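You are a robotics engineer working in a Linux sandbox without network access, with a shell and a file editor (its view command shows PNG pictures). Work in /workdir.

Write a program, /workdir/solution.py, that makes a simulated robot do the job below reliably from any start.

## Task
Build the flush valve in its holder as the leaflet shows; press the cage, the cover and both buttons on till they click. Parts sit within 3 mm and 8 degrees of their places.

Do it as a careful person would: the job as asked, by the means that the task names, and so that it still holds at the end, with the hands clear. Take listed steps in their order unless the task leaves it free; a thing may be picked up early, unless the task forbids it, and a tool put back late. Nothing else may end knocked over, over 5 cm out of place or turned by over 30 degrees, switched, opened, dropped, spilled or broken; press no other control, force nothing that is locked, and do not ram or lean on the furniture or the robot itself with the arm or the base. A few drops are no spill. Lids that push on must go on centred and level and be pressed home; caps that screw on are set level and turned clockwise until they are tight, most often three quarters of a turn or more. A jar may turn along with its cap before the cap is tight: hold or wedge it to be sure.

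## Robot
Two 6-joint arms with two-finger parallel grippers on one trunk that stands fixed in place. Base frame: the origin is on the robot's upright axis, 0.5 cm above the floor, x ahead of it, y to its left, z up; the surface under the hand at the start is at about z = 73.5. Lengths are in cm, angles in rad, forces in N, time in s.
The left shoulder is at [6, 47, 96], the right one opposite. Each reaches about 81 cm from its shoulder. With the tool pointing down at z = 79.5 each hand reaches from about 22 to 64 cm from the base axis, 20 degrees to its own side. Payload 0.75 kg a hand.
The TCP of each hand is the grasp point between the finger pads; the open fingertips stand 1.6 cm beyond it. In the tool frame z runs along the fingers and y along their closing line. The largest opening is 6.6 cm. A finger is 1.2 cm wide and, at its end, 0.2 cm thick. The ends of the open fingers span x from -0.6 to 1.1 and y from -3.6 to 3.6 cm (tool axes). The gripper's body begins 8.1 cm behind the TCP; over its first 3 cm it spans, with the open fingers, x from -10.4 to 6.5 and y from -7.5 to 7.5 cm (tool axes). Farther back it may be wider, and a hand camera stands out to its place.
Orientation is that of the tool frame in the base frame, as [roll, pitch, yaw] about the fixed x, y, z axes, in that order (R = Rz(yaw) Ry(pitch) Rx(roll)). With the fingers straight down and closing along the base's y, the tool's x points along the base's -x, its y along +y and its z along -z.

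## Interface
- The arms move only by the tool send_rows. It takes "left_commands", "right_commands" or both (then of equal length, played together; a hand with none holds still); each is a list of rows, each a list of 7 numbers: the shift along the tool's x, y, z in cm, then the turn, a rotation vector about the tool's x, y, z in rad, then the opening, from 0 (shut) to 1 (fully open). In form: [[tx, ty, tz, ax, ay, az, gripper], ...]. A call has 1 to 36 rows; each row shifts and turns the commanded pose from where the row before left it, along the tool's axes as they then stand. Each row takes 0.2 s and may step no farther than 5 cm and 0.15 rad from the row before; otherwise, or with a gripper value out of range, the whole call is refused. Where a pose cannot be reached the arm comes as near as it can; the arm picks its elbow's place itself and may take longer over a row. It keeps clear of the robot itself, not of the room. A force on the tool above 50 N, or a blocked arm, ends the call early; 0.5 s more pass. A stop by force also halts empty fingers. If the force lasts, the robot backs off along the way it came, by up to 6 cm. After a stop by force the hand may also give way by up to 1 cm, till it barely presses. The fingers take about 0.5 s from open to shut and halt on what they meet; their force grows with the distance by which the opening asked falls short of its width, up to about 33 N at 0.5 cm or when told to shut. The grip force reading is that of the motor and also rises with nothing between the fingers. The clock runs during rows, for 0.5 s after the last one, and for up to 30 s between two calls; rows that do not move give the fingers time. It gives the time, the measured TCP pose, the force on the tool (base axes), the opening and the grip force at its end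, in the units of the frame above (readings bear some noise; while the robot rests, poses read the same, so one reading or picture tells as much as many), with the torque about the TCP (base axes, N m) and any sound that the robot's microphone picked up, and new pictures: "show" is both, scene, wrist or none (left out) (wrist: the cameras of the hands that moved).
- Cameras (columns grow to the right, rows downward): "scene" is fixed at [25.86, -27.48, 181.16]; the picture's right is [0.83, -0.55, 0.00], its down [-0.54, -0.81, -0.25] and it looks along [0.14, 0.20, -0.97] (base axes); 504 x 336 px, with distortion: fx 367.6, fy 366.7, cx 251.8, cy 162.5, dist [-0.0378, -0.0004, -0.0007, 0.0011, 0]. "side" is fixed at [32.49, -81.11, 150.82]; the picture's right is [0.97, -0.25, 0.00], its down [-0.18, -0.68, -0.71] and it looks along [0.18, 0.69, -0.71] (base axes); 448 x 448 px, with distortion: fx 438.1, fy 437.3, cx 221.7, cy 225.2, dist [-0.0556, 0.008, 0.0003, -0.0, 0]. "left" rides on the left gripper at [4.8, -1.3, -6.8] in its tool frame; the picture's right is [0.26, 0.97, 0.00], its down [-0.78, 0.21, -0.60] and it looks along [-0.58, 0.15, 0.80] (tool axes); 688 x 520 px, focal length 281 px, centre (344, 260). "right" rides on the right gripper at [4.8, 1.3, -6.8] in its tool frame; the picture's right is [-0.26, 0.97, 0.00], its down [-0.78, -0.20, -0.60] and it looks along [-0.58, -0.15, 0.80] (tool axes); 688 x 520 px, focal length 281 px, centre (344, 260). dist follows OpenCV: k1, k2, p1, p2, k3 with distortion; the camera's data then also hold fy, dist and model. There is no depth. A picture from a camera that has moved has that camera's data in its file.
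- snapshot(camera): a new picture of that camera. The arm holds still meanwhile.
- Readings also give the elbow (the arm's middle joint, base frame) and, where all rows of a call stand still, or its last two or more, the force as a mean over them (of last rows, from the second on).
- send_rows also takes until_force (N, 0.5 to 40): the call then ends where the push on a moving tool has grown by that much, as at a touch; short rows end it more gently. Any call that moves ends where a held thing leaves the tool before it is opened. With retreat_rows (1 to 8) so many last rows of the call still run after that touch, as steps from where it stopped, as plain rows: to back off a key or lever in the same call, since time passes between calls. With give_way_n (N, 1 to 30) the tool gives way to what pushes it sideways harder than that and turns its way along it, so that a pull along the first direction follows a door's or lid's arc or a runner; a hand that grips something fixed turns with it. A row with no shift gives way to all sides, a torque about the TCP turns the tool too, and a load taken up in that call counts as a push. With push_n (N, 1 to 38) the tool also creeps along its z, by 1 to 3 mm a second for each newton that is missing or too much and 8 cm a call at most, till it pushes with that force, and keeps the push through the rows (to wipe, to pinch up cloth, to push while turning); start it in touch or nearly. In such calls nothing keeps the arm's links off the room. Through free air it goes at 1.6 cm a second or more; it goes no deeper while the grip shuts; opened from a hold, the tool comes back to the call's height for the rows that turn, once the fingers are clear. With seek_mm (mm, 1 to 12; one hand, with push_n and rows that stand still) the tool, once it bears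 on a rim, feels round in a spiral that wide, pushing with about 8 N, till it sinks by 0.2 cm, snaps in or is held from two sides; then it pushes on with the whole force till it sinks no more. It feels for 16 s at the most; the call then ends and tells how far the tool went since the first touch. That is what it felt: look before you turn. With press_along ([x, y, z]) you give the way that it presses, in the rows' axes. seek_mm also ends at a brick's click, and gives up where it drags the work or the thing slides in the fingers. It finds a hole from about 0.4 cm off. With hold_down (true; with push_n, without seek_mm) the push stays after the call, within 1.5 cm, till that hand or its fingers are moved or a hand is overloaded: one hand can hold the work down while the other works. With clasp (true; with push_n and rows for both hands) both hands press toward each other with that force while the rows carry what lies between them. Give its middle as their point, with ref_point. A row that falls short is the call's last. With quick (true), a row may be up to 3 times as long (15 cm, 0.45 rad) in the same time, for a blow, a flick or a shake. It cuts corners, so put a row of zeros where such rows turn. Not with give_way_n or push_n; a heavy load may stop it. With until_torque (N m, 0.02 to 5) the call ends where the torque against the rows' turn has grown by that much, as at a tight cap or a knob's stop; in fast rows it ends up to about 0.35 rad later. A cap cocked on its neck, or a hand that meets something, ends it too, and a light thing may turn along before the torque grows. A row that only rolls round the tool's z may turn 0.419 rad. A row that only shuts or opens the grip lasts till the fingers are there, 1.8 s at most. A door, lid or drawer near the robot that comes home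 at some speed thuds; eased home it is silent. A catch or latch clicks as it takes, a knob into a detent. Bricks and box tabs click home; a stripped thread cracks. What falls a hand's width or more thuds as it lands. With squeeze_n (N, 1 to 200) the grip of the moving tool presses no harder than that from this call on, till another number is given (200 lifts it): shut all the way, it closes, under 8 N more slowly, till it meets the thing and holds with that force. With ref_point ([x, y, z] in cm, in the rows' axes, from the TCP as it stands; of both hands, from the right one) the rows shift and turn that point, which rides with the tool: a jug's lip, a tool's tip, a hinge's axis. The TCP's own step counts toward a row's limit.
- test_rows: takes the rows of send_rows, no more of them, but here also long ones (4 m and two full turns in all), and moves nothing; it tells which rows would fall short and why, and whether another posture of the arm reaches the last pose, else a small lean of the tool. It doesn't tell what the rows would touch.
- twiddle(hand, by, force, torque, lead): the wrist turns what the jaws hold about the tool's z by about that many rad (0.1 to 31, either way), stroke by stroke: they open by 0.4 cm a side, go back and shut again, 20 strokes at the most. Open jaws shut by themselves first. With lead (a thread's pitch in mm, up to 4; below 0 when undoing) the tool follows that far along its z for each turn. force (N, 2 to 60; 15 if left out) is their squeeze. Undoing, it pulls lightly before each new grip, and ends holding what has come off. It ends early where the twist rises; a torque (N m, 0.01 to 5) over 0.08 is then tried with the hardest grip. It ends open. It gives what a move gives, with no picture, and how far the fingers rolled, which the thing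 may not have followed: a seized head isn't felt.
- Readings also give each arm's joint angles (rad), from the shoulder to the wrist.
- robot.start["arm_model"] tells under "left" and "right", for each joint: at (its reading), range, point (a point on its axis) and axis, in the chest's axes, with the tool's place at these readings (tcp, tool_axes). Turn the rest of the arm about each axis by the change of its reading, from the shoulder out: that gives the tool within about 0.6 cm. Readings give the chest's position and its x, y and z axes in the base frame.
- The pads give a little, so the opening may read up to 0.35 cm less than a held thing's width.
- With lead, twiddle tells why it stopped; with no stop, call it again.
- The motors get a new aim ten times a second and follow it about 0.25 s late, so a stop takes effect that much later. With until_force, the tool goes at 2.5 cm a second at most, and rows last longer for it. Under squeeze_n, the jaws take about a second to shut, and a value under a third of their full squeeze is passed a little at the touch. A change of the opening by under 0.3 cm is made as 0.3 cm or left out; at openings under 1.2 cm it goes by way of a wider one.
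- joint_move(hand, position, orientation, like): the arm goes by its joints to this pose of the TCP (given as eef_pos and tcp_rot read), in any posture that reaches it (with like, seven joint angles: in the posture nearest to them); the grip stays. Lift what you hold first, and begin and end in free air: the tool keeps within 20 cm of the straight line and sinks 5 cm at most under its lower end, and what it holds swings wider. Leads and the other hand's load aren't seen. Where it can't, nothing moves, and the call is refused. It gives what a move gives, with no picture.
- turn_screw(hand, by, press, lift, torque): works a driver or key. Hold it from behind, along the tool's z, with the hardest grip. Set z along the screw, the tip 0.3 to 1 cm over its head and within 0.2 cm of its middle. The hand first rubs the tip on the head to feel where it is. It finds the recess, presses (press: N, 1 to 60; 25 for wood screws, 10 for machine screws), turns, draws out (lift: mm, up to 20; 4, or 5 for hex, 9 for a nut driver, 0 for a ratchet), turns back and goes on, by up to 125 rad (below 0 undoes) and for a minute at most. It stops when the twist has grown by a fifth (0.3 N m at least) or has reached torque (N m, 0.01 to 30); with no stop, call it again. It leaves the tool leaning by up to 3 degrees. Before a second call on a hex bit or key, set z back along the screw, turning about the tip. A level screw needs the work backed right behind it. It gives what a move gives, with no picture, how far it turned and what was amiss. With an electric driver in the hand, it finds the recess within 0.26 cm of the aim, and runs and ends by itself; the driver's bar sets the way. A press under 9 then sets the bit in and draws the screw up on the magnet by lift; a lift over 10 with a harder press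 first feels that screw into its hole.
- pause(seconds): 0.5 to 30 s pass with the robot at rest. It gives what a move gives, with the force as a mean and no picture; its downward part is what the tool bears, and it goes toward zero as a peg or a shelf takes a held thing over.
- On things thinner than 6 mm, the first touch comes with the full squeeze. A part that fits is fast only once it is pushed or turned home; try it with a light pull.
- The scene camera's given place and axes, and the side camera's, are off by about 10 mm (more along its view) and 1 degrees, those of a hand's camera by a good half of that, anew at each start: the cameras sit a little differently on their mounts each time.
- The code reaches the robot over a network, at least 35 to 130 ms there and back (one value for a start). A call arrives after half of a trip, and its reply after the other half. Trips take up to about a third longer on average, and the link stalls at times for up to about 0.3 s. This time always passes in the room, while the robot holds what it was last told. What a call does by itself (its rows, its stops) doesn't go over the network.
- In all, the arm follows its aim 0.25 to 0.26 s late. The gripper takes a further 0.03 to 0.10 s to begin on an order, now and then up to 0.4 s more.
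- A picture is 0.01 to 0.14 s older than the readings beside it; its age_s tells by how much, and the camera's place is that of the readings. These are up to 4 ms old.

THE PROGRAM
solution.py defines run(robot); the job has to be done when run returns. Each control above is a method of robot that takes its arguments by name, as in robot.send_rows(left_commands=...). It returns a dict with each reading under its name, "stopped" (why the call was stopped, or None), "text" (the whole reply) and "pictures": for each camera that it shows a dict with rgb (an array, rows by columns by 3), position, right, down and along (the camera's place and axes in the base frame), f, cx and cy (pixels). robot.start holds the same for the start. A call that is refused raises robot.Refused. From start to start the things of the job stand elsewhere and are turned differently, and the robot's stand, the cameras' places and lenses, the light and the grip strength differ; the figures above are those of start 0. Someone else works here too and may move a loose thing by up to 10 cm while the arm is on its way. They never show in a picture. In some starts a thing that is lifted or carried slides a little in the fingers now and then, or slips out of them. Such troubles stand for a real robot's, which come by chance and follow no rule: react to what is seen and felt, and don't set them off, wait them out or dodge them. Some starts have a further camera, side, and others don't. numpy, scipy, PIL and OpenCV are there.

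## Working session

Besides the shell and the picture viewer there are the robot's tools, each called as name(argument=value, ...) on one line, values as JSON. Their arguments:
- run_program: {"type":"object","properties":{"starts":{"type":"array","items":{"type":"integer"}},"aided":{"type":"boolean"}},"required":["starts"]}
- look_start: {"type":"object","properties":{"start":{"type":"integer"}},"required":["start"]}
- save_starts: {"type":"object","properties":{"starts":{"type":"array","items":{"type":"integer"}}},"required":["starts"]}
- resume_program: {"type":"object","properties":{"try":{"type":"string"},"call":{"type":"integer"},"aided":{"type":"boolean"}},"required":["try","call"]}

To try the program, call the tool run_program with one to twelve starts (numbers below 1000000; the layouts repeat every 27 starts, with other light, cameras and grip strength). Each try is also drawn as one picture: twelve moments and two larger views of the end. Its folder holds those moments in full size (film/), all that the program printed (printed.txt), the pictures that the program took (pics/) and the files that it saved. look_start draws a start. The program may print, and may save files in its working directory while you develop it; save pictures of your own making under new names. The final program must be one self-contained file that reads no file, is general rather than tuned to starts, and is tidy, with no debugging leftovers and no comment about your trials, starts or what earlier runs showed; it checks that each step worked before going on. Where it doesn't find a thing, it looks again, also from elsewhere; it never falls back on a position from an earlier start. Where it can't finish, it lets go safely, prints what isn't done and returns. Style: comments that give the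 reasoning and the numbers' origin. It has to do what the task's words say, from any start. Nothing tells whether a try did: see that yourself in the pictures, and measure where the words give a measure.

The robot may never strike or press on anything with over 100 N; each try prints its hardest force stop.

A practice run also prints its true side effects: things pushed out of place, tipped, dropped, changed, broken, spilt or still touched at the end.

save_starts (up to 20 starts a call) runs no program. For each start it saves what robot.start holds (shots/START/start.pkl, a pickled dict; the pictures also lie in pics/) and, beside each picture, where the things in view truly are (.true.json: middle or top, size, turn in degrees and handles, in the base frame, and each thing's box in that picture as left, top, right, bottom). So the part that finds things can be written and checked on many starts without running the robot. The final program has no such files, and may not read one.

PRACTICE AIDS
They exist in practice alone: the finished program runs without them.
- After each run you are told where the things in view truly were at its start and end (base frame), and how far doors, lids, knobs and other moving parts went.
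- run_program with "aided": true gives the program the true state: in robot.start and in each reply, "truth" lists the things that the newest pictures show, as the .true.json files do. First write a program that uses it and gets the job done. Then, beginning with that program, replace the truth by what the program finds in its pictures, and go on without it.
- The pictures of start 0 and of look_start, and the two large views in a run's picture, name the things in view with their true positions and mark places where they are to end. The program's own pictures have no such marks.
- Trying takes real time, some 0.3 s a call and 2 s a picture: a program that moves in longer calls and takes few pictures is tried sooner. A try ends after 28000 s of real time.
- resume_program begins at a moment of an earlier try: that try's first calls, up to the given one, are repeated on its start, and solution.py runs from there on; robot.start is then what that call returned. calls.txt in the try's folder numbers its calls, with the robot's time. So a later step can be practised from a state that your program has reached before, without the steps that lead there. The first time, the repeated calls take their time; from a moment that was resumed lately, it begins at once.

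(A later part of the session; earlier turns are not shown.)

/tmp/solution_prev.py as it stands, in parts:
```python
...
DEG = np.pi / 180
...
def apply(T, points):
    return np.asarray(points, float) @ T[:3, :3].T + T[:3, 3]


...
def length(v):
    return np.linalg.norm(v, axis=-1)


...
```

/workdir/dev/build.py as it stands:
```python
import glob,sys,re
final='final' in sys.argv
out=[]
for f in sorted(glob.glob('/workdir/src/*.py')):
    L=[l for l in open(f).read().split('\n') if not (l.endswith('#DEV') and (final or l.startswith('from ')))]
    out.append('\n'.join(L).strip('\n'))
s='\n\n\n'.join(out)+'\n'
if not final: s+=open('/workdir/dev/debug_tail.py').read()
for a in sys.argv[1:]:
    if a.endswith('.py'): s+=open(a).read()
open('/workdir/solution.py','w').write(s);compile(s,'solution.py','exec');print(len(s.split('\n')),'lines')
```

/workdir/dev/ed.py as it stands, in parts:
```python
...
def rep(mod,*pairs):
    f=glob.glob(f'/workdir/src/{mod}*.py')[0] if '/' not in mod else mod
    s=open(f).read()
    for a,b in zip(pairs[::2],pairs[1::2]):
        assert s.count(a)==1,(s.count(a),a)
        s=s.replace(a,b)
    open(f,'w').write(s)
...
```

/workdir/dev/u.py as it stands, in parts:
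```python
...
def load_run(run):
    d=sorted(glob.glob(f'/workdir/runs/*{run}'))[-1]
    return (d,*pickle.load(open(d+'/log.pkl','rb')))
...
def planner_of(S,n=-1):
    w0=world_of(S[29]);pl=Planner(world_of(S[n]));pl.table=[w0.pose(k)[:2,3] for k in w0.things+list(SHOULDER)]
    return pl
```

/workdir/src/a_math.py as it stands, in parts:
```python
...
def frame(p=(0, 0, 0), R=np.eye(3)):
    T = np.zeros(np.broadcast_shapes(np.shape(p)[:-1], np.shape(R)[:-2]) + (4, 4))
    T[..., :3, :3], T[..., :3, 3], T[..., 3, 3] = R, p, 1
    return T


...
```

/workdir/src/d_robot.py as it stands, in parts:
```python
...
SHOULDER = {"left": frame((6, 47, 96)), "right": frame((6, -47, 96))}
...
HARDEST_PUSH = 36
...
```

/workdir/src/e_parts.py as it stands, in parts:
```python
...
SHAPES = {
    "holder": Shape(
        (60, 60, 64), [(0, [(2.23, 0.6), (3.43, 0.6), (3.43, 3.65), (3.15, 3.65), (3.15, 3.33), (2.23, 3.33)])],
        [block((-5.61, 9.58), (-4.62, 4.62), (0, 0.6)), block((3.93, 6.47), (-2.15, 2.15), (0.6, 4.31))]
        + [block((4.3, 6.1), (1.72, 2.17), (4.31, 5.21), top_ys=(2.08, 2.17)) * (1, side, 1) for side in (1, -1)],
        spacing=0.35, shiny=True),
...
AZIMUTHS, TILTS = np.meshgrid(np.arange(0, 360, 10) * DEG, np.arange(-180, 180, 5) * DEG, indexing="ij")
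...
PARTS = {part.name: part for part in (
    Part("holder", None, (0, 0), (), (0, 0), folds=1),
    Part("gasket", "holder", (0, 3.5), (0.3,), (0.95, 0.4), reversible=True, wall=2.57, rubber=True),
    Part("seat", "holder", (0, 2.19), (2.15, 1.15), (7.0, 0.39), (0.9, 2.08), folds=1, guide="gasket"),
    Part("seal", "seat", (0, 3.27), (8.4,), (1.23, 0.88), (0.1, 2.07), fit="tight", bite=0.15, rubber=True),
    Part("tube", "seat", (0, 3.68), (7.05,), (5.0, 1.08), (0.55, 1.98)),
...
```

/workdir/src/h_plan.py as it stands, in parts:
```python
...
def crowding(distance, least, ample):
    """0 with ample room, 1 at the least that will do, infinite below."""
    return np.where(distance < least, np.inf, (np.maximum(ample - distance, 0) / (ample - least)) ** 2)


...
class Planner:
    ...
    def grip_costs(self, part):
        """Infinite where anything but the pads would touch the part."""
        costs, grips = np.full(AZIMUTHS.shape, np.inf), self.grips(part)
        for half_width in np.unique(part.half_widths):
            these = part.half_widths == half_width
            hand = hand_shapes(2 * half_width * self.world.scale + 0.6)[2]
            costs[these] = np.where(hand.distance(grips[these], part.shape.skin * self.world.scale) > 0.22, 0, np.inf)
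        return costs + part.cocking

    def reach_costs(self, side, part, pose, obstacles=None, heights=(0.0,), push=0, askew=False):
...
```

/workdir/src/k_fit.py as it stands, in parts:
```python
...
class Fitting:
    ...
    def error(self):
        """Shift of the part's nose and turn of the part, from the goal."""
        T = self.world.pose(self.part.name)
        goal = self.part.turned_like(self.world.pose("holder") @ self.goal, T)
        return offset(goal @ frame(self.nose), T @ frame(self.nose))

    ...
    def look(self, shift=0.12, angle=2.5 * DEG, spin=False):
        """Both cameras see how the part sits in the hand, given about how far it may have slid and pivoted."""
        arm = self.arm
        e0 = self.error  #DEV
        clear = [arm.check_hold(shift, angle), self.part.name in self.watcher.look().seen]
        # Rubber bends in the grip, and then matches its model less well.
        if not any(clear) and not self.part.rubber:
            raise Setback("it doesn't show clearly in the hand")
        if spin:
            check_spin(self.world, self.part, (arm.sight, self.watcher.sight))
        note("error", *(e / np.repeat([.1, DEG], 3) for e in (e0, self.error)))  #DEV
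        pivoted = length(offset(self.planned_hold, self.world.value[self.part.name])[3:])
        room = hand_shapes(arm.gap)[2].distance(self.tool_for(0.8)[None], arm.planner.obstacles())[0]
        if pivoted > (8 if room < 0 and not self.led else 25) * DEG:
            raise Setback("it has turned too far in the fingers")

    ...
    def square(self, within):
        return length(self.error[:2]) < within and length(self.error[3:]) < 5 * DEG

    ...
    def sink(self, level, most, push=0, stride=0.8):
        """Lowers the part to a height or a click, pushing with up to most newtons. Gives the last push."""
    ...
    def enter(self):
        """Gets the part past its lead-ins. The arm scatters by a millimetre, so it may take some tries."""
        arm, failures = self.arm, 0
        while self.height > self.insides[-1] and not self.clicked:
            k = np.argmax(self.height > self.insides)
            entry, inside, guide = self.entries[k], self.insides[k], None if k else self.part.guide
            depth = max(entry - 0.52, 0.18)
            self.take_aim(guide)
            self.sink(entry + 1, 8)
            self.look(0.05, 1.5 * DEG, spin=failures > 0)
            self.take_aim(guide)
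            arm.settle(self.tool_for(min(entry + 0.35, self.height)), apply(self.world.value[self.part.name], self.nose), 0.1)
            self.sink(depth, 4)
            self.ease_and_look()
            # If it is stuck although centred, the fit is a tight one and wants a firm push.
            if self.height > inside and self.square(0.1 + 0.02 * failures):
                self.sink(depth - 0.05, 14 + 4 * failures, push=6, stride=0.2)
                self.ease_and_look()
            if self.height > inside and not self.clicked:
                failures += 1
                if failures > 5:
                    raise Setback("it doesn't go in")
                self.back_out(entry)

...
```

```bash
cd /workdir && cat src/i_arm.py src/j_scout.py src/d_robot.py
```

```text
from h_plan import *  #DEV


# ---------------------------------------------------------------------------
# Driving an arm. Its joints are soft and stick, so it is steered by joint.
# ---------------------------------------------------------------------------
# From moving the empty arm to and fro: a joint sags for each cm of its lever, and only
# turns once its aim leads by its friction, which also grows with the lever.
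SAG_PER_CM, FRICTION_PER_CM = 0.023 * DEG, 0.013 * DEG
FRICTION = np.array([0.28, 0.05, 0.1, 0.15, 0.08, 0.28]) * DEG


class Setback(Exception):
    """A step didn't work out; the part in question is tried again from a fresh look."""


class Blocked(Setback):
    """A move can't be made; nothing has moved."""


class Arm:
    def __init__(self, robot, planner, arms, side):
        self.robot, self.planner, self.arms, self.side = robot, planner, arms, side
        self.world = world = planner.world
        self.lost, self.opening, self.width, self.sight = False, 1.0, 0.0, None
        self.read(robot.start)
        self.forget_aim()
        self.mount = inverse(self.reading(robot.start, side)) @ Picture(robot.start["pictures"][side]).given
        # The description gives about 5 mm, more along the view, and half a degree.
        world.put(side + " camera", self.mount, spread((0.35, 0.35, 0.7), 0.4 * DEG), side)

    @property
    def q(self):
        return self.world.joints[self.side]

    @property
    def pose(self):
        return self.world.pose(self.side)

    @property
    def gap(self):
        return self.world.gap[self.side]

    @property
    def other(self):
        return self.arms[OTHER[self.side]]

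    @property
    def held(self):
        return next((name for name in PARTS if self.world.parent[name] == self.side), None)

    @property
    def gripping(self):
        """Whether the fingers are still about as far apart as when they shut on the part."""
        return not self.lost and self.gap > max(self.width - 0.6, 0.6 * self.width)

    @staticmethod
    def reading(reply, side):
        return frame(reply[side + "_eef_pos"], Rotation.from_euler("xyz", reply[side + "_tcp_rot"]).as_matrix())

    def read(self, reply):
        self.reply = reply
        if any(sound in str(reply.get("heard")) for sound in ("snap", "click")):
            self.world.clicked.add(self.world.in_work)
        for side, shoulder in SHOULDER.items():
            self.world.read_arm(side, joints_for(inverse(shoulder) @ self.reading(reply, side)),
                                reply[side + "_finger_gap"])

    def forget_aim(self):
        """Guesses the motors' aim from the joints; the next two trips through free air will correct it."""
        self.aim, self.unsure = self.q + SAG_PER_CM * levers(self.q), 2
        # lean: which way each joint bears against its friction (-1 to 1); drift: the lead left unexplained.
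        self.lean, self.drift = np.zeros(6), np.zeros(6)

    def play(self, aims, **options):
        """Sends one row for each set of joint aims."""
        aims = np.clip(aims, *AIM_RANGE)
        for first in range(0, len(aims), 36):
            poses = tool_at(np.vstack([self.aim, aims[first:first + 36]]))
            rows = [[*offset(A, B).tolist(), self.opening] for A, B in zip(poses, poses[1:])]
            self.read(self.robot.send_rows(**{self.side + "_commands": rows}, **options))
            self.aim = aims[first:first + 36][-1]
            if self.reply["stopped"] or "out of reach" in self.reply["text"]:
                self.forget_aim()
                self.lost |= "left the tool" in str(self.reply["stopped"])
                raise Setback(f"the {self.side} arm fell short ({self.reply['stopped'] or 'out of reach'})")

    def drive(self, path, pace):
        """Goes through joint aims at up to pace cm a row, easing in and out."""
        path = np.vstack([self.aim, path])
        knots = np.linspace(0, len(path) - 1, 4 * len(path))
        path = np.transpose([np.interp(knots, np.arange(len(path)), joint) for joint in path.T])
        poses = tool_at(path)
        steps = inverse(poses[:-1]) @ poses[1:]
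        # Effort is counted in rows; 0.12 rad keeps a row inside the limit of 0.15.
        effort = np.r_[0, np.cumsum(1e-6 + np.max([length(steps[:, :3, 3]) / pace, length(rotvec_of(steps[:, :3, :3])) / 0.12,
                                                   np.abs(np.diff(path, axis=0)).max(1) / 0.22], 0))]
        count = int(np.ceil(effort[-1] + min(effort[-1], 2)))
        speed = np.minimum(3, np.minimum(np.arange(count) + 1, count - np.arange(count)))
        marks = np.cumsum(speed) / speed.sum() * effort[-1]
        self.play(np.transpose([np.interp(marks, effort, joint) for joint in path.T]))

    def follow(self, path, pace, push=None, trip=False):
        """Brings the joints through these angles by aiming ahead of them.

        With push the tool is expected to touch something, and bears down with that many newtons.
        """
        path = np.vstack([self.q, path])
        sag, friction = SAG_PER_CM * levers(path), FRICTION + FRICTION_PER_CM * np.abs(levers(path))
        aims = path + sag + self.drift
        for k in range(1, len(path)):
            self.lean = np.clip(self.lean + 6 * (path[k] - path[k - 1]) / friction[k], -1, 1)
            aims[k] += self.lean * friction[k]
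        if push:
            aims -= push * (adjoint(frame(-PAD)) @ jacobian(self.q))[:3].T @ self.pose[2, :3] / STIFFNESS
        self.drive(aims[1:], pace)
        if push is None:
            lead = self.aim - self.q - sag[-1]
            felt = np.clip((lead - self.drift + 4 * (self.q - path[0])) / friction[-1], -1, 1)
            self.lean = np.where(np.ptp(path, axis=0) < DEG, felt, self.lean)
            unexplained = lead - self.lean * friction[-1]
            if trip and self.unsure:
                note("   aim", unexplained / DEG)  #DEV
                self.aim, self.drift, self.unsure = self.aim - unexplained, np.zeros(6), self.unsure - 1
            else:
                # Each move also has a scatter of its own, so only half of what is seen is put down to drift.
                # More than a degree is no drift but a touch, which must not grow into a push.
                self.drift = np.clip((self.drift + unexplained) / 2, -DEG, DEG)

    def joints_for(self, T):
        """The joints may go a little beyond the range that plans keep to, and stay as far out as they are."""
        q, leeway = self.world.joints_for(self.side, T), np.array([5, 1, 12, 5, 8, 5]) * DEG
        if np.any((q < np.minimum(LOWEST - leeway, self.q - DEG)) | (q > np.maximum(HIGHEST + leeway, self.q + DEG))):
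            raise Blocked(f"the {self.side} arm can't reach there")
        return q

    def slide(self, T, pace=1.0, push=None):
        """Moves the tool in a straight line."""
        here = self.pose
        way = offset(here, T)
        shares = np.linspace(0, 1, 2 + int(length(way[:3]) / 0.3))[1:]
        self.follow(self.joints_for(np.array([here @ nudge(s * way) for s in shares])), pace, push)

    def settle(self, T, point=PAD, within=0.1, tries=4):
        """Nudges the arm until a point of the tool frame is where the pose T puts it; height counts less."""
        for k in range(tries):
            miss = apply(T, point) - apply(self.pose, point)
            if length(miss * (1, 1, 0.3)) < within:
                break
            # Going back up a little would only turn the shoulder's great friction round.
            self.slide(raised(T, -np.clip(miss[2], 0, 2 * within)), 3.0)
        note("   settle", k, miss * 10, offset(self.pose, T)[3:] / DEG, "drift", self.drift / DEG)  #DEV

    def move_to(self, T, margin=10):
        """Goes through the air. The other arm, if idle, makes way when it is within margin of the goal."""
        q = self.joints_for(T)
        gaps = self.planner.arm_gaps(self.side, q)
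        if margin and not self.other.held and (gaps.min() < 2.5 or gaps[-1] < margin):
            self.other.park()
        path = self.planner.way(self.side, q)
        if path is None:
            raise Blocked(f"the {self.side} arm's way is blocked")
        self.follow(path, 3.0 if self.held else 4.5, trip=True)

    def try_move(self, T, margin=10):
        """For moves that the job can do without; tells whether the arm went there."""
        try:
            self.move_to(T, margin)
        except Blocked:
            return False
        return True

    def park(self):
        """Draws the hand back high before its own shoulder."""
        self.move_to(frame(SHOULDER[self.side][:3, 3] * (1, 0.9, 0) + (24, 0, 28), leaning(0, 5 * DEG)), margin=0)

    def set_gap(self, gap, **options):
        self.opening = float(np.clip(gap / WIDEST, 0, 1))
        self.play(np.array([self.aim]), **options)

    def look(self, search=False, fingers=False):
        """Takes a picture and learns what it can from it."""
        picture = Picture(self.robot.snapshot(camera=self.side)["pictures"][self.side])
        # The arm creeps on for a moment after a move; the picture's own place is the newest reading.
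        tool = inverse(SHOULDER[self.side]) @ picture.given @ inverse(self.mount)
        self.world.read_arm(self.side, joints_for(tool), self.gap)
        self.sight = Sight(self.world, picture, self.side)
        self.sight.read(search, fingers)
        return self.sight

    def check_hold(self, shift, angle):
        """Sees how the held part sits; it may have slid between the pads and pivoted round their closing line.

        Gives False if it should be in plain view but can't be made out.
        """
        world, name = self.world, self.held
        if not self.gripping:
            raise Setback("it has left the fingers")
        before = world.value[name]
        A = adjoint(inverse(before) @ frame(PAD))
        world.loosen(name, A @ spread((shift, shift / 3, shift), (angle / 2, angle, angle / 2)) @ A.T)
        sight = self.look()
        # Where it is hidden from this camera, the other one has to tell.
        if sight.fits[name].merit < 0.45 and sight.fits[name].amount > 30:
            world.put(name, before, A @ spread((0.3, 0.05, 0.3), (2 * DEG, 12 * DEG, 2 * DEG)) @ A.T, self.side)
            fit = sight.follow(name, [np.r_[A @ (x, 0, z, 0, pivot * DEG, 0), 0] for pivot in (0, -12, 12, -24, 24)
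                                      for x, z in ((0, 0), (0, 0.6), (0.5, 0.2), (-0.5, 0.2))])
            note("refit in hand", fit.support, fit.surprise)  #DEV
            if fit.merit <= 0.4:
                return False
        change = offset(before, world.value[name]) / np.repeat([.1, DEG], 3)  #DEV
        if np.abs(change).max() > 1.2: note("in hand change", change, self.gap)  #DEV
        return True

    def shut(self, squeeze):
        self.set_gap(0, squeeze_n=squeeze)
        self.width, self.lost = self.gap, False

    def let_go(self, parent):
        """Opens the fingers and backs the hand away; the part rides on parent from now on."""
        self.world.hand_over(self.held, parent)
        self.set_gap(self.width + 1.8)
        self.slide(backed_off(self.pose), 1.2)
from i_arm import *  #DEV


# ---------------------------------------------------------------------------
# Finding the parts with the hands' cameras.
# ---------------------------------------------------------------------------
# Tool places 30 cm over the table (x, and y to the arm's own side) with the azimuth toward
# the middle and the tilt, in degrees. The first four cover what an arm can reach, and
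# differ enough in posture to tell its joints' errors apart.
LOOKOUTS = ((33, 17, 48, 25), (36, 38, -8, 14), (48, 16, 15, 15), (25, 24, 5, 0),
            (50, 40, 75, 20), (27, 46, 5, -8), (26, 8, 75, 0), (53, 44, -5, 15))


class Scout:
    def __init__(self, world, planner, arms):
        self.world, self.planner, self.arms = world, planner, arms

    def lookouts(self, rows):
        for x, y, azimuth, tilt in rows:
            for side, arm in self.arms.items():
                outward = np.sign(SHOULDER[side][1, 3])
                yield arm, frame((x, outward * y, 30), leaning(-outward * azimuth * DEG, tilt * DEG))

    def survey(self, start):
        """Finds the parts and, from how they shift between the views, the errors of arms and cameras."""
        world = self.world
        sights = [Sight(world, Picture(start["pictures"][side]), side) for side in SHOULDER]
        for sight in sights:
            sight.read(search=True, fingers=True)
        for arm, T in self.lookouts(LOOKOUTS[:4]):
            # The fingers show how the camera is mounted, best at more than one opening.
            arm.opening = 0.4 if len(sights) < 4 else 1.0
            with contextlib.suppress(Setback):
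                arm.move_to(T)
            sights.append(arm.look(search=True, fingers=True))
        # The first pictures were read with arms that were some degrees off, so all are read again.
        for search in (True, False):
            world.start_over()
            for sight in sights:
                sight.again().read(search, fingers=True)
        self.planner.table = [world.pose(name)[:2, 3] for name in world.things + list(SHOULDER)]

    def closer(self, point, distance=28):
        """Views of a spot on the table from each arm that can give one, the nearer arm first."""
        for side in sorted(SHOULDER, key=lambda s: length(SHOULDER[s][:3, 3] - point)):
            T = self.planner.vantage(side, point * (1, 1, 0), BESIDE_FINGERS, (distance, distance + 6), (10, 0, 20, 30))
            if T is not None:
                yield self.arms[side], T

    def viewpoints(self, names, riddles):
        """Round where the parts last were, then over the whole table, then at what was left unexplained most often.

        Each view comes with whether it is a close one.
        """
        world = self.world
        for name in names & set(world.things):
            yield from zip(self.closer(world.pose(name)[:3, 3]), itertools.repeat(True))
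        yield from zip(self.lookouts(LOOKOUTS[::-1]), itertools.repeat(False))
        known = [apply(world.pose(name), SHAPES[name].middle) for name in set(world.things) - world.missing]
        spots = np.reshape([spot for spot in riddles if all(length((spot - p)[:2]) > 2 for p in known)], (-1, 3))
        for _ in range(6):
            if len(spots):
                near = length(spots[:, None] - spots) < 5
                near = near[near.sum(1).argmax()]
                yield from zip(self.closer(spots[near].mean(0)), itertools.repeat(True))
                spots = spots[~near]

    def find(self, names):
        """Looks from one place after another until none of these parts is missing; tells whether so."""
        riddles = []
        for (arm, T), close in self.viewpoints(names & self.world.missing, riddles):
            if not names & self.world.missing:
                break
            with contextlib.suppress(Setback):
                arm.opening = 1.0
                arm.move_to(T)
                sight = arm.look(search=True)
                if close:
                    sight.search(close)
                riddles += sight.riddles
        return not names & self.world.missing
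from c_view import *  #DEV


# ---------------------------------------------------------------------------
# The robot's build: link lengths and joint ranges as in its arm model, the
# hand as in its description and as its own camera shows it.
# ---------------------------------------------------------------------------
SHOULDER = {"left": frame((6, 47, 96)), "right": frame((6, -47, 96))}
UPPER_ARM, CRANK = np.hypot(5.955, 30), np.arctan2(5.955, 30)
FOREARM, HAND = 30.0, 19.97
JOINT_AXES = (2, 1, 1, 2, 1, 2)
# The elbow stays 20 degrees short of straight and the wrist 12 degrees, since
# a straight joint would let the arm choose another posture than the planned one.
LOWEST = np.array([-2.0, -1.7, CRANK + 20 * DEG, -2.95, 12 * DEG, -2.95])
HIGHEST = np.array([2.0, 1.2, 2.9, 2.95, 2.1, 2.95])
# A motor's aim may lie beyond these, up to the joint's true end.
AIM_RANGE = (-3.04, -1.8, CRANK + 4 * DEG, -3.04, 2 * DEG, -3.04), (3.04, 1.218, 3.1, 3.04, 2.19, 3.04)
# How hard each joint pulls toward its aim, in N cm per rad (from pressing on a fixed surface).
STIFFNESS = np.array([7600, 26500, 22700, 5000, 10500, 5000])
# Push fits take up to about 28 N; the robot stops itself at 50 N.
HARDEST_PUSH = 36
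WIDEST = 6.6
# The shoulders stand on a deck. The robot keeps its hands off this x and z of the
# deck's front edge, and this far from the shoulders' upright axes (found with test_rows).
DECK, COLUMN = (17.6, 83.2), 9.0
# The middle of the last square centimetre of a finger's pad, in the tool frame.
PAD = np.array([0.34, 0.0, 1.1])
DOWN = np.diag([-1.0, 1.0, -1.0])
BLACK = (25, 25, 25)
LINK = Shape(BLACK, blocks=[block((-3.5, 3.5), (-4, 4), (-3, 32))], spacing=1.5)


def joint_frames(q):
    """The frame after each of the six joints, from the shoulder; the last one is the tool's."""
    q = np.moveaxis(q, -1, 0)
    steps = [(0, rot_z(q[0])), (0, rot_y(q[1] + CRANK)), (UPPER_ARM, rot_y(q[2] - CRANK)),
             (FOREARM, rot_z(q[3])), (0, rot_y(q[4])), (HAND, rot_z(q[5]))]
    return list(itertools.accumulate((frame(reach * UP, R) for reach, R in steps), np.matmul))


def tool_at(q):
    return joint_frames(q)[-1]


def joints_for(T):
    """The joint angles, elbow up, for a tool pose given from the shoulder."""
    wrist = T[..., :3, 3] - HAND * T[..., :3, 2]
    span = length(wrist)
    waist, pitch = np.arctan2(wrist[..., 1], wrist[..., 0]), np.arccos(wrist[..., 2] / span)
    upper, fore = (pitch + side * np.arccos(np.clip((a * a + span ** 2 - b * b) / (2 * a * span), -1, 1))
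                   for side, a, b in ((-1, UPPER_ARM, FOREARM), (1, FOREARM, UPPER_ARM)))
    R = rot_y(-fore) @ rot_z(-waist) @ T[..., :3, :3]
    return np.stack([waist, upper - CRANK, fore - upper + CRANK, np.arctan2(R[..., 1, 2], R[..., 0, 2]),
                     tilt_of(R), np.arctan2(R[..., 2, 1], -R[..., 2, 0])], -1)


def levers(q):
    """The lever that the tool's weight has on each joint, signed like the rise it makes."""
    frames = joint_frames(q)
    return np.stack([np.cross(F[..., :3, axis], (frames[-1] - F)[..., :3, 3])[..., 2]
                     for F, axis in zip(frames, JOINT_AXES)], -1)


def jacobian(q):
    """The nudge of the tool, in its own axes, for a turn of each joint."""
    frames = joint_frames(q)
    back = inverse(frames[-1])
    return np.array([adjoint(back @ F)[:, 3 + axis] for F, axis in zip(frames, JOINT_AXES)]).T


def strain(q):
    """How awkward a posture is: 0 when easy, about 1 for each joint at a limit, infinite beyond."""
    room = np.minimum(q - LOWEST, HIGHEST - q) / (np.array([10, 5, 25, 90, 25, 50]) * DEG)
    return np.where(room.min(-1) < 0, np.inf, np.sum(np.maximum(1 - room, 0) ** 2, -1))


def body_room(poses, shape):
    """How far a solid stays from the deck and the shoulders, for poses in the base frame."""
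    room = np.full(len(poses), 9.0)
    near = (poses[:, 0, :3] @ shape.corners.T).min(1) + poses[:, 0, 3] < DECK[0] + 4
    x, y, z = (poses[near, :3, :3] @ shape.skin.T + poses[near, :3, 3:]).transpose(1, 0, 2)
    axis = SHOULDER["left"][:2, 3]
    room[near] = np.minimum(np.maximum(x - DECK[0], z - DECK[1]),
                            np.hypot(x - axis[0], np.abs(y) - axis[1]) - COLUMN).min(1)
    return room


def leaning(azimuth, tilt):
    """The tool's axes with a level closing line, the fingers tilted from straight down to an azimuth.

    With a positive tilt the hand's camera is underneath.
    """
    return rot_z(azimuth) @ rot_y(-tilt) @ DOWN


@functools.lru_cache(maxsize=None)
def _hand_shapes(gap):
    finger = block((-1.75, 1.694), (0.435, 2.126), (-2.8, 1.6), (-0.159, 0.836), (0, 0.166))
    knuckle = block((-2.8, 2.6), (0.7, 3.1), (-8.1, -2.5), (-1.8, 1.8), (0.35, 2.6))
    fingers, knuckles = ([(b + (0, gap / 2, 0)) * (1, side, 1) for side in (1, -1)] for b in (finger, knuckle))
    rest = knuckles + [block((-3.5, 3.5), (-7.5, 7.5), (-11.5, -8.1)),    # rail
                       block((-3.5, 3.5), (-4, 4), (-22, -11.5)),         # motors
                       block((-11.1, -3.5), (-2.3, 2.3), (-14, -9.3))]    # bracket
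    camera = block((3.3, 6.5), (-3, 3), (-9.5, -6.3))
    return (Shape(BLACK, blocks=fingers, spacing=0.12), Shape(BLACK, blocks=rest, spacing=1.5),
            Shape(BLACK, blocks=fingers + rest + [camera], spacing=0.8))


def hand_shapes(gap):
    """The fingers, what else hides things from the hand's camera, and the whole hand."""
    return _hand_shapes(round(float(gap), 2))
```

```bash
cd /workdir && ls runs* 2>/dev/null | head; ls; cat dev/lg; cat dev/entry.py; cat dev/ed.py; cat dev/debug_tail.py
```

```text
002_start9
003_start9
004_start10
005_start10
005_start2
006_start10
007_start10
008_start10
009_start0
009_start10
bak
dev
pics
runs
shots
solution.py
src
start0
#!/bin/bash
# lg RUN FROM TO [exclude regex]
awk -v a=$2 -v b=$3 '$1>=a && $1<=b' $(ls -d /workdir/runs/*$1 | tail -1)/log.txt | grep -Ev "${4:-zzzz}" | cut -c1-${W:-150}
import glob,re,sys
part=sys.argv[2];H=float(sys.argv[3])
for f in sorted(glob.glob(f'/workdir/runs/{sys.argv[1]}/log.txt')):
    p=None;o=[];prev=99;top=0;stuck=None;deep=0
    for l in open(f):
        w=re.sub(r'[\[\],]',' ',l).split()
        if len(w)<3: continue
        if w[1]=='==': p=w[2]
        if p!=part: continue
        if w[1]=='sink':
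            push,h=int(w[2]),float(w[5])
            if prev>=H>h: o.append(f'IN@{push}');stuck=None
            elif H<=h<H+5: stuck=max(stuck or 0,push)
            elif h>H+5 and stuck is not None: o.append(f'x{stuck}({e})');stuck=None
            elif h<H and h>2: deep=max(deep,push)
            prev=h
        if w[1]=='error': e=w[8]+','+w[9]
    if o: print(f.split('/')[-2][:3],f.split('start')[1].split('/')[0],*o,'deep',deep)
import glob
def rep(mod,*pairs):
    f=glob.glob(f'/workdir/src/{mod}*.py')[0] if '/' not in mod else mod
    s=open(f).read()
    for a,b in zip(pairs[::2],pairs[1::2]):
        assert s.count(a)==1,(s.count(a),a)
        s=s.replace(a,b)
    open(f,'w').write(s)
def between(mod,a,b,new):
    f=glob.glob(f'/workdir/src/{mod}*.py')[0];s=open(f).read()
    assert s.count(a)==1,(s.count(a),a)
    i=s.index(a);j=s.index(b,i+len(a)) if b else len(s)
    open(f,'w').write(s[:i]+new+s[j:])


# ======================= development only =======================
import pickle, time, traceback, os, sys
np.set_printoptions(precision=2, suppress=True, linewidth=220)
LOG = []
STATE = dict(calls=0, t=0.0, pics=0, truth={})
T0 = time.time()
def note(*a):
    LOG.append(" ".join((f"{STATE['calls']} " + ' '.join(str(np.round(x, 1)) if isinstance(x, np.ndarray) else f'{x:.2f}' if isinstance(x, (float, np.floating)) else str(x) for x in a)).replace("[ ", "[").split()))
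class Spy:
    def __init__(s, robot): s.robot = robot; s.start = robot.start; s.Refused = robot.Refused
    def __getattr__(s, k):
        def f(**kw):
            STATE['calls'] += 1
            r = getattr(s.robot, k)(**kw)
            STATE['t'] = r.get('time_s', STATE['t'])
            for t in r.get('truth', []): STATE['truth'][t['name']] = t
            extra = {n: v for n, v in r.items() if v and not n.startswith(('left', 'right', 'chest')) and n not in ('text', 'time_s', 'truth', 'pictures', 'taken', 'stops so far')}
            if extra: note('   !!', extra)
            CALLS.append((STATE['calls'], k, kw, {n: v for n, v in r.items() if n not in ('pictures',)}))
            return r
        return f
CALLS = []
SIGHTS = []
def _snap(w): return {k: (v.copy() if hasattr(v, 'copy') else v) for k, v in w.__dict__.items()}
_review, _search = Sight.review, Sight.search
def review(self, *a, **k):
    before = _snap(self.world)
    out = _review(self, *a, **k)
    n = len(SIGHTS)
    cv2.imwrite(f's{n:03d}.jpg', self.picture.rgb[:, :, ::-1], [cv2.IMWRITE_JPEG_QUALITY, 97, cv2.IMWRITE_JPEG_SAMPLING_FACTOR, cv2.IMWRITE_JPEG_SAMPLING_FACTOR_444])
    after = _snap(self.world); after.pop('cov')
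    SIGHTS.append(dict(n=n, call=STATE['calls'], camera=self.camera, f=self.picture.f, centre=self.picture.centre, before=before, after=after, truth=dict(STATE['truth']),
                       pix={k: f._pixels()[0].astype(np.float32) for k, f in self.fits.items() if f.support}, sup={k: (f.support, f.surprise, f.amount) for k, f in self.fits.items() if f.support}))
    note(f'   #{n}', self.camera[0], len(self.seen), ' '.join(f"{k}:{f.support:.2f}/{f.surprise:.1f}" for k, f in self.fits.items() if f.support and f.amount > 30 and (f.merit < .4 or f.surprise > 4.5 or self.world.parent[k] in SHOULDER)))
    return out
def search(self, *a):
    m = set(self.world.missing); t = time.time(); _search(self, *a)
    if m - self.world.missing: note('   found', [(n, round(float(self.world.trust[n]), 2)) for n in m - self.world.missing], 'missing', len(self.world.missing) if len(self.world.missing) > 3 else self.world.missing, time.time() - t)
Sight.review, Sight.search = review, search
_run = run
def run(robot):
    try:
        _run(Spy(robot))
    except Exception:
        note(traceback.format_exc()); print(traceback.format_exc()[-600:])
    note('sim', STATE['t'], 'real', time.time() - T0, 'pictures', len(SIGHTS))
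    print(LOG[-1])
    open('log.txt', 'w').write('\n'.join(LOG) + '\n')
    pickle.dump((SIGHTS, CALLS), open('log.pkl', 'wb'))
```

```bash
cd /workdir && cat > dev/skid.py <<'E'
import glob,re,sys,numpy as np,collections
out=collections.defaultdict(list)
for f in sorted(glob.glob(f'/workdir/runs/{sys.argv[1]}/log.txt')):
    p=None;seq=[]
    for l in open(f):
        w=re.sub(r'[\[\],]',' ',l).split()
        if len(w)<3: continue
        if w[1]=='sink':
            seq.append((int(w[2]),np.hypot(float(w[3]),float(w[4])),float(w[5]),int(w[0])))
        elif w[1]!='!!':
            if seq:
                s=np.array(seq)
                k=s[:,1].argmax()
                if s[:,0].max()>8: out[p].append((round(s[k,1],1),int(s[k,0]),s[k,2],f.split('/')[-2],int(s[k,3])))
            seq=[]
        if w[1]=='==': p=w[2]
for p,v in out.items():
    a=np.array([x[0] for x in v])
    print(p,len(v),np.percentile(a,[50,90,97]).round(1),[tuple(str(y) for y in x) for x in sorted(v)[::-1][:4]])
E
python3 dev/skid.py '02[0-2]*'
```

```text
cage 21 [1.2 2.  2.1] [('2.1', '8', '0.7', '022_start84', '317'), ('2.1', '0', '1.6', '021_start113', '375'), ('2.0', '23', '0.0', '021_start113', '391'), ('1.9', '0', '2.5', '020_start87', '379')]
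cover 16 [1.2 2.  2.3] [('2.4', '5', '2.7', '022_start115', '517'), ('2.1', '4', '1.9', '020_start82', '413'), ('1.8', '0', '2.5', '020_start89', '396'), ('1.8', '0', '2.4', '020_start82', '402')]
big 57 [1.5 3.1 3.5] [('3.9', '0', '1.9', '021_start109', '924'), ('3.8', '0', '-0.1', '021_start109', '689'), ('3.4', '0', '-0.1', '021_start109', '1037'), ('3.3', '5', '1.3', '021_start109', '980')]
small 28 [1.9 3.4 3.6] [('3.6', '26', '2.2', '020_start81', '686'), ('3.6', '0', '4.7', '020_start90', '621'), ('3.5', '0', '3.3', '020_start81', '666'), ('3.3', '0', '3.0', '020_start81', '654')]
pipe 37 [1.3 3.1 4.5] [('51.1', '29', '-17.0', '022_start108', '474'), ('4.5', '7', '14.2', '020_start91', '364'), ('4.2', '26', '19.2', '022_start108', '437'), ('3.3', '7', '14.2', '020_start82', '348')]
seal 88 [1.4 2.4 2.8] [('3.3', '0', '83.2', '020_start88', '127'), ('3.3', '0', '19.5', '021_start110', '325'), ('3.0', '0', '70.3', '020_start87', '158'), ('2.6', '36', '14.6', '021_start108', '537')]
tube 1 [1. 1. 1.] [('1.0', '10', '1.0', '020_start87', '249')]
gasket 3 [1.9 2.8 2.9] [('3.0', '4', '1.6', '021_start113', '42'), ('1.9', '4', '2.4', '022_start114', '47'), ('1.4', '10', '1.5', '020_start92', '43')]
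seat 26 [6.5 6.9 6.9] [('6.9', '35', '2.0', '021_start112', '173'), ('6.9', '23', '2.1', '021_start112', '507'), ('6.9', '20', '2.3', '021_start112', '370'), ('6.9', '19', '2.2', '021_start112', '397')]
```

```bash
cd /workdir && W=130 dev/lg 022_start108 400 480 'settle|#' | tail -60
```

```text
400 error [0.1 0.2 30.1 0.2 -0.1 0. ] [1.3 0.3 30.8 0. -0.8 0. ]
402 sink 0 [2.9 1. 21.4 0.1 -0.5 0. ] [0.9, -0.7, 6.7] 2.46
403 sink 3 [3.4 0.9 21.3 0.2 -0.6 0. ] [-0.9, 0.7, 11.2] 2.46
404 sink 4 [3.2 0.9 21.3 0.2 -0.6 0. ] [2.5, 2.3, 8.3] 2.46
407 error [2. 1. 21. 0.5 -0.4 0. ] [0.4 1.5 20.6 0.5 0.5 -0. ]
409 sink 0 [0. 1.2 29.7 0.2 0.2 -0. ] [5.8, 3.3, -1.0] 2.46
410 in hand change [1.4 0.1 0.4 0.1 -0.9 0.1] 2.46
411 error [0. 1.2 29.7 0.2 0.2 -0. ] [1.4 1.5 29.9 0.4 -0.8 0. ]
413 sink 0 [3.4 1.1 20.9 0.1 -0.5 0. ] [1.4, 0.3, 5.3] 2.46
414 sink 2 [3.5 1.1 20.8 0.3 -0.7 0. ] [-2.0, -0.2, 8.1] 2.46
415 sink 4 [3.4 1.2 20.8 0.3 -0.7 0. ] [1.1, 2.0, 8.5] 2.46
417 in hand change [-1.8 -0.4 -0.8 -0.3 1.2 -0. ] 2.46
418 error [1.5 2.1 20.9 0.6 -0.4 0. ] [-1.5 1.8 20.5 0.3 1.3 -0. ]
420 sink 0 [0.8 1.3 30.6 0.2 0.1 -0. ] [5.6, 4.3, -0.5] 2.46
422 error [0.8 1.3 30.6 0.2 0.1 -0. ] [0.8 1.6 31. 0.2 0.1 -0. ]
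425 sink 0 [-0.1 0.3 20.6 0.3 -0.2 0. ] [-4.8, -3.1, 5.5] 2.46
426 sink 2 [0. 0. 20.6 0.1 -0.3 0. ] [-2.1, -3.2, 10.3] 2.46
427 sink 4 [0.4 0.1 20.7 0.1 -0. 0. ] [-4.9, -2.8, 7.0] 2.46
430 error [-0.1 0.2 20.7 0.1 0.3 -0. ] [-1.3 0.6 20.5 0.2 0.9 -0. ]
431 sink 6 [-0.5 -0.4 20.1 0.2 0.1 -0. ] [3.5, 1.8, 8.0] 2.46
432 sink 10 [-0.4 -0.2 20.2 0.1 -0.1 0. ] [0.4, -0.3, 10.5] 2.46
433 sink 14 [-0.4 -0.3 20.2 0. -0.1 0. ] [0.5, -0.8, 18.9] 2.46
434 sink 17 [-0.3 -0.5 20.2 0. -0. 0. ] [-5.5, -3.9, 19.7] 2.46
435 sink 21 [-1.1 -1.8 19.7 -0.1 -0.1 -0. ] [3.5, -0.5, 28.5] 2.50
436 sink 25 [-3. -2.4 19.2 0.1 0.3 -0. ] [-0.2, -3.9, 31.2] 2.46
437 sink 26 [-3.3 -2.6 19.2 -0.1 0.2 0. ] [1.7, -1.5, 30.2] 2.46
439 in hand change [2.4 1.4 1.5 1.1 -1.9 0. ] 2.46
440 error [-4.2 -2.5 18.9 0.2 0.4 -0. ] [-1.7 -0.7 19.7 1.3 -1.5 0. ]
442 sink 0 [-0. -1.7 31.7 -0. -0.1 -0. ] [-5.7, -3.6, -0.6] 2.46
443 sink 1 [-0.7 -1.1 30.3 -0.1 0.1 0. ] [1.8, 1.2, 0.8] 2.46
445 error [-0.7 -1.1 30.3 -0.1 0.1 0. ] [-0.8 -0.7 30.5 -0. 0.2 0. ]
448 sink 0 [1.2 -0.9 20.9 0.1 -0.6 0. ] [1.2, 0.2, 5.9] 2.46
449 sink 2 [1.4 -1.1 20.9 0.1 -0.6 0. ] [0.1, 0.0, 12.9] 2.46
450 sink 4 [1. -0.9 21. 0.1 -0.5 0. ] [-2.6, -1.1, 6.3] 2.46
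452 in hand change [-2.1 -0.8 -1. -0.5 1.3 -0.1] 2.46
453 error [0.3 -0.6 20.8 0.2 -0.3 0. ] [-1.8 -0.9 19.6 -0.2 0.9 0. ]
455 sink 0 [-0.7 -0.7 29.4 0. 0.1 -0. ] [6.7, 4.7, -1.3] 2.46
457 error [-0.7 -0.7 29.4 0. 0.1 -0. ] [-1.6 -0.4 29.6 0. 0.5 -0. ]
459 sink 0 [-0.5 -0.2 20. 0.1 -0. 0. ] [-3.9, -4.8, 3.6] 2.46
460 sink 1 [1.4 -0.5 20. 0.1 -0.5 0. ] [0.7, -0.3, 9.0] 2.46
461 sink 4 [1.3 -0.4 20. 0.1 -0.5 0. ] [-1.5, -2.0, 8.0] 2.46
463 in hand change [1.5 0.6 1. 0.3 -0.9 0. ] 2.46
464 error [0.3 0.8 20. 0.4 -0.2 0. ] [1.3 1.4 20.8 0.7 -1. 0. ]
465 sink 6 [2.1 1.1 21. 0.1 -0.4 0. ] [-4.4, -3.0, 7.9] 2.46
466 sink 10 [2. 1.1 21.1 -0. -0.1 -0. ] [-1.3, -1.4, 11.6] 2.46
467 sink 14 [1.8 0.8 21.1 -0.2 -0.2 -0. ] [2.8, 3.0, 18.5] 2.46
468 sink 18 [1.5 0.9 21.1 -0.1 -0.2 -0. ] [-1.7, -0.5, 19.6] 2.46
469 sink 22 [-2.7 -0.5 20.5 0.2 0.1 -0. ] [-3.1, -2.1, 22.8] 2.46
470 sink 22 [-3.7 -1.7 20.2 0.1 0.3 -0. ] [-4.7, -5.3, 22.5] 2.46
471 sink 26 [-3.6 -2.7 19.9 -0. 0.3 0. ] [0.0, -4.2, 27.4] 2.50
472 sink 30 [-7.7 -3.2 18.5 -0. 0.9 0. ] [0.3, -4.3, 32.3] 2.46
473 sink 30 [-12.6 -4.7 15.6 0. 1.4 -0. ] [-4.7, -8.6, 31.2] 2.46
474 sink 29 [-48.3 -16.6 -17. 1.6 5.7 -0.1] [-5.7, -16.8, 20.0] 2.46
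476 refit in hand 0.46 4.61
477 SETBACK pipe it doesn't show clearly in the hand
```

```bash
cd /workdir && cat > /tmp/e.py <<'E'
from ed import *
rep('k_fit',
'''        arm = self.arm
        for _ in range(50):
            before = self.height
            if before < level or self.clicked:
                break
''','''        arm, astray = self.arm, length(self.error[:2]) + 0.3
        for _ in range(50):
            before = self.height
            # Pushed hard onto a rim, a part makes the soft arm skid sideways.
            skids = push > 12 and length(self.error[:2]) > astray
            if before < level or self.clicked or skids:
                break
''',
'''            # If it is stuck although centred, the fit is a tight one and wants a firm push.
            if self.height > inside and self.square(0.1 + 0.02 * failures):
                self.sink(depth - 0.05, 14 + 4 * failures, push=6, stride=0.2)
''','''            # If it is stuck although centred, the fit is a tight one and wants a firm push.
            # Only rubber and catches need their full force right at the lead-in.
            if self.height > inside and self.square(0.1 + 0.02 * failures):
                firm = 14 + failures * (4 if self.part.rubber or self.part.clicks else 1)
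                self.sink(depth - 0.05, min(firm, HARDEST_PUSH), push=6, stride=0.2)
''',
'if failures > 5:','if failures > 7:')
rep('h_plan',
'''        """Infinite where anything but the pads would touch the part."""
        costs, grips = np.full(AZIMUTHS.shape, np.inf), self.grips(part)
''','''        """Infinite where anything but the pads would touch the part."""
        costs, grips = np.full(AZIMUTHS.shape, np.inf), self.grips(part)
''')
E
dev/py /tmp/e.py; cat dev/u.py | head -60; grep -n "plan cover" runs/02[0-2]*/log.txt | cut -c1-120
```

```text
import sys; sys.path[:0]=['/workdir/dev','/workdir/src']
import json,os,time,glob,pickle
from mont import *
from h_plan import *
np.set_printoptions(precision=2,suppress=True,linewidth=170)
NAMES={'tank gasket':'gasket','valve seat':'seat','valve seal':'seal','lift tube':'tube','green float':'green float','blue float':'blue float','overflow pipe':'pipe','overflow funnel':'funnel','valve cage':'cage','top cover':'cover','big button':'big button','small button':'small button'}
def tool(r,h): return frame(r[h+'_eef_pos'],Rotation.from_euler('xyz',r[h+'_tcp_rot']).as_matrix())
def feed(w,r):
    for h in SHOULDER: w.read_arm(h,joints_for(inverse(SHOULDER[h])@tool(r,h)),r[h+'_finger_gap'])
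def fresh(r):
    w=World();feed(w,r)
    for h in SHOULDER: w.put(h+' camera',inverse(tool(r,h))@Picture(r['pictures'][h]).given,spread((.35,.35,.7),.4*DEG),h)
    return w
def truths(s):
    tr={}
    for f in glob.glob(f'/workdir/shots/{s}/pics/*.true.json'):
        j=json.load(open(f))
        for t in (j if isinstance(j,list) else j['things']): tr[NAMES.get(t['name'],t['name'])]=t
    return tr
def overlay(rgb,Ps,S=400,pad=15,box=None):
    P=np.concatenate(Ps if box is None else box); lo=P.min(0)-pad;hi=P.max(0)+pad;c=(lo+hi)/2;k=S/(hi-lo).max()
    A=np.array([[k,0,S/2-k*c[0]],[0,k,S/2-k*c[1]]])
    im=cv2.warpAffine((255*(rgb/255)**0.7).astype(np.uint8),A,(S,S),flags=cv2.INTER_CUBIC)
    for P,col in zip(Ps,[(255,255,0),(0,255,255),(255,0,255),(0,255,0),(255,128,0)]*9):
        for p in P@A[:,:2].T+A[:,2]: cv2.circle(im,tuple((p*16).astype(int)),12,col,-1,cv2.LINE_AA,4)
    return im
def picture_of(d,s): return Picture(dict(rgb=cv2.imread(f"{d}/s{s['n']:03d}.jpg")[:,:,::-1],f=s['f'],cx=s['centre'][0],cy=s['centre'][1],position=(0,0,0),right=(1,0,0),down=(0,1,0),along=(0,0,1)))
def true_world(w,tr):
    tr={NAMES.get(k,k):t for k,t in tr.items()}
    k=(tr['pipe']['size'][2]+tr['seat']['size'][2]+tr['cage']['size'][2])/(12.08+11.67+9.06)
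    z=np.mean([t['centre'][2]-t['size'][2]/2 for n,t in tr.items() if n in PARTS and n!='cage'])
    w.put('scale',np.array([k]),np.eye(1)*.002**2);w.put('robot',frame(-z*UP),spread((0,0,.02),0))
    for n,t in tr.items():
        if n in PARTS and n!='cage':
            T=PARTS[n].resting(rot_z(t['yaw']*DEG),np.array(t['centre']),k);w.put(n,T,w.footing(PARTS[n],T,.03,.3*DEG));w.missing.discard(n)

def load_run(run):
    d=sorted(glob.glob(f'/workdir/runs/*{run}'))[-1]
    return (d,*pickle.load(open(d+'/log.pkl','rb')))
def world_of(s,after=True):
    import copy
    w=World();w.__dict__.update(copy.deepcopy(s['before']))
    if after: w.__dict__.update(copy.deepcopy(s['after']))
    return w
def planner_of(S,n=-1):
    w0=world_of(S[29]);pl=Planner(world_of(S[n]));pl.table=[w0.pose(k)[:2,3] for k in w0.things+list(SHOULDER)]
    return pl
runs/020_start81/log.txt:373:411 plan cover right tilt 20 stops 0 costs 0.08 1.74
runs/020_start82/log.txt:369:367 plan cover right tilt 30 stops 0 costs 0.46 2.41
runs/020_start83/log.txt:379:390 plan cover right tilt -10 stops 1 costs 0.00 3.72
runs/020_start83/log.txt:388:408 plan cover right tilt 25 stops 0 costs 0.00 1.72
runs/020_start87/log.txt:425:435 plan cover right tilt 25 stops 0 costs 0.67 1.77
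runs/020_start89/log.txt:346:357 plan cover right tilt 40 stops 0 costs 0.05 2.15
runs/020_start90/log.txt:392:408 plan cover right tilt 45 stops 0 costs 0.14 2.20
runs/020_start91/log.txt:376:385 plan cover right tilt 40 stops 0 costs 0.00 1.76
runs/020_start92/log.txt:367:350 plan cover right tilt -10 stops 1 costs 0.00 3.55
runs/020_start92/log.txt:376:367 plan cover left tilt 15 stops 0 costs 0.00 1.55
runs/021_start109/log.txt:414:454 plan cover right tilt 30 stops 0 costs 0.46 2.45
runs/021_start110/log.txt:605:648 plan cover right tilt 15 stops 0 costs 1.15 2.63
runs/021_start110/log.txt:617:672 plan cover left tilt -85 stops 0 costs 0.93 3.90
runs/021_start111/log.txt:553:546 plan cover right tilt -10 stops 1 costs 0.00 3.87
runs/021_start111/log.txt:563:561 plan cover left tilt 25 stops 0 costs 0.00 1.86
runs/021_start113/log.txt:405:443 plan cover left tilt -5 stops 0 costs 0.29 2.40
runs/022_start108/log.txt:551:559 plan cover right tilt 15 stops 0 costs 1.02 1.82
runs/022_start114/log.txt:410:424 plan cover right tilt 25 stops 0 costs 0.66 1.73
runs/022_start115/log.txt:449:466 plan cover right tilt 30 stops 0 costs 0.21 2.03
runs/022_start117/log.txt:384:390 plan cover right tilt 45 stops 0 costs 0.14 2.38
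runs/022_start84/log.txt:379:389 plan cover right tilt -10 stops 1 costs 0.00 3.88
runs/022_start84/log.txt:388:405 plan cover left tilt 25 stops 0 costs 0.00 1.88
runs/022_start86/log.txt:457:464 plan cover left tilt -5 stops 0 costs 0.19 2.40
runs/022_start88/log.txt:401:393 plan cover right tilt 30 stops 0 costs 0.20 2.02
runs/022_start88/log.txt:409:403 plan cover right tilt 40 stops 0 costs 0.51 1.80
runs/022_start91/log.txt:374:369 plan cover right tilt 40 stops 0 costs 0.00 1.78
runs/022_start91/log.txt:381:377 plan cover right tilt 50 stops 0 costs 0.78 1.97
runs/022_start91/log.txt:416:415 plan cover left tilt 80 stops 0 costs 1.28 1.47
runs/022_start94/log.txt:428:435 plan cover left tilt 20 stops 0 costs 0.03 1.86
```

```bash
cd /workdir && cat > /tmp/t.py <<'E'
from u import *
import collections
out=collections.defaultdict(list)
for run in sorted(glob.glob('/workdir/runs/022*')):
    d,S,C=load_run(run.split('/')[-1])
    last=None
    for s in S:
        a=s['after']
        for n in PARTS:
            if a['parent'].get(n) in SHOULDER:
                if last!=n:
                    P=apply(a['value'][n],SHAPES[n].skin)
                    out[n].append((round(length(P-(4.8,0,-6.8)).min(),1),run[-3:],s['call']))
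                last=n;break
        else: last=None
for n,v in out.items(): print(n,[(float(a),b,c) for a,b,c in sorted(v)[:6]])
E
dev/py /tmp/t.py
```

```text
gasket [(6.6, '114', 26), (6.7, '108', 28), (6.9, '117', 34), (7.2, 't88', 25), (7.4, '115', 25), (7.5, 't91', 25)]
seat [(5.9, 't86', 57), (6.2, 't94', 56), (6.4, '108', 63), (7.0, 't91', 61), (7.5, 't84', 61), (7.7, '117', 66)]
seal [(6.5, 't86', 173), (6.7, '117', 144), (6.7, 't88', 141), (6.8, '108', 154), (6.8, 't94', 133), (6.9, '114', 151)]
tube [(6.9, '114', 185), (7.1, 't86', 239), (7.2, '115', 199), (7.2, 't88', 190), (7.2, 't91', 153), (7.3, 't84', 167)]
green float [(6.9, '108', 246), (6.9, 't86', 280), (6.9, 't88', 234), (7.0, '114', 222), (7.0, '115', 244), (7.0, '117', 226)]
blue float [(6.7, '108', 285), (6.7, 't88', 274), (6.8, '114', 260), (6.8, '115', 284), (6.8, '117', 264), (6.8, 't84', 246)]
cage [(5.3, '115', 324), (5.3, 't88', 310), (5.9, '108', 324), (5.9, 't86', 359), (5.9, 't94', 317), (6.0, '114', 295)]
pipe [(5.7, '114', 361), (5.8, '108', 548), (6.2, '108', 374), (6.4, '108', 498), (6.5, 't91', 318), (6.6, '115', 393)]
cover [(2.7, 't91', 386), (2.9, '117', 400), (3.5, 't88', 413), (4.9, '115', 476), (5.2, '114', 436), (6.2, 't91', 423)]
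funnel [(6.9, 't86', 535), (6.9, 't91', 452), (7.1, '117', 443), (7.1, 't84', 464), (7.1, 't94', 489), (7.2, '115', 542)]
big button [(7.5, '114', 515), (7.5, 't88', 501), (7.6, '115', 575), (7.6, 't84', 504), (7.8, '108', 653), (7.9, '117', 481)]
small button [(7.2, 't84', 541), (7.5, 't86', 623), (7.9, '115', 617), (8.2, '117', 561), (8.3, '117', 543), (8.3, 't84', 558)]
```

```bash
cd /workdir && cat > /tmp/e.py <<'E'
from ed import *
rep('h_plan',
'''        return costs + part.cocking
''','''        # What is right before the hand's lens runs out of the picture, and is placed poorly.
        lenses = np.einsum("...ij,j", grips, (*LENS, 1))[..., :3]
        return costs + part.cocking + 2 * crowding(cKDTree(part.shape.skin * self.world.scale).query(lenses)[0], 1.5, 5)
''')
rep('d_robot','''DOWN = np.diag''','''# Midway between the two hands' cameras, in the tool frame.
LENS = (4.8, 0.0, -6.8)
DOWN = np.diag''')
E
dev/py /tmp/e.py; head -20 src/a_math.py
```

```text
import collections
import contextlib
import functools
import itertools

import cv2
import numpy as np
from scipy.spatial import ConvexHull
from scipy.spatial.transform import Rotation

# ---------------------------------------------------------------------------
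# Frames. A pose is a 4 x 4 matrix; lengths are in cm and angles in rad.
# Most helpers also take stacks of their arguments.
# ---------------------------------------------------------------------------
DEG = np.pi / 180
UP = np.array([0.0, 0.0, 1.0])


def rot(axis, angle):
    i, j = (axis + 1) % 3, (axis + 2) % 3
```

```bash
cd /workdir && cat > /tmp/e.py <<'E'
from ed import *
rep('a_math','from scipy.spatial import ConvexHull','from scipy.spatial import ConvexHull, KDTree')
rep('h_plan','''        lenses = np.einsum("...ij,j", grips, (*LENS, 1))[..., :3]
        return costs + part.cocking + 2 * crowding(cKDTree(part.shape.skin * self.world.scale).query(lenses)[0], 1.5, 5)
''','''        from_lens = KDTree(part.shape.skin * self.world.scale).query((grips @ frame(LENS))[..., :3, 3])[0]
        return costs + part.cocking + 2 * crowding(from_lens, 1.5, 5)
''')
E
dev/py /tmp/e.py; cat > /tmp/t.py <<'E'
from u import *
d,S,C=load_run('022_start91')
pl=planner_of(S)
for n,p in list(PARTS.items())[1:]:
    c=pl.grip_costs(p)-p.cocking
    f=np.isfinite(c)
    print(n,f.sum(),(c[f]>0.05).sum(),(c[f]>.5).sum(), sorted(set((TILTS[f&(c>.3)]/DEG).round().astype(int).tolist())))
E
dev/py /tmp/t.py
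```

```text
gasket 679 0 0 []
seat 2526 277 62 [-130, -125, -120, -115, -110, -105, -100, 60, 65, 70, 75, 80, 85, 90]
seal 2521 0 0 []
tube 2592 0 0 []
green float 2592 0 0 []
blue float 2592 0 0 []
cage 2592 0 0 []
pipe 2356 664 196 [-180, 120, 125, 130, 135, 170, 175]
cover 1388 120 62 [-140, -135, -130, -125, -120, -115, -110, -105, -100, -95, 40, 45, 50, 55, 60, 65, 70, 75, 80, 85]
funnel 2592 0 0 []
big button 2592 0 0 []
small button 2592 0 0 []
```

```bash
cd /workdir && python3 dev/build.py && cp -r src bak/src_023 && python3 -c "import solution"
```

```text
2318 lines
```

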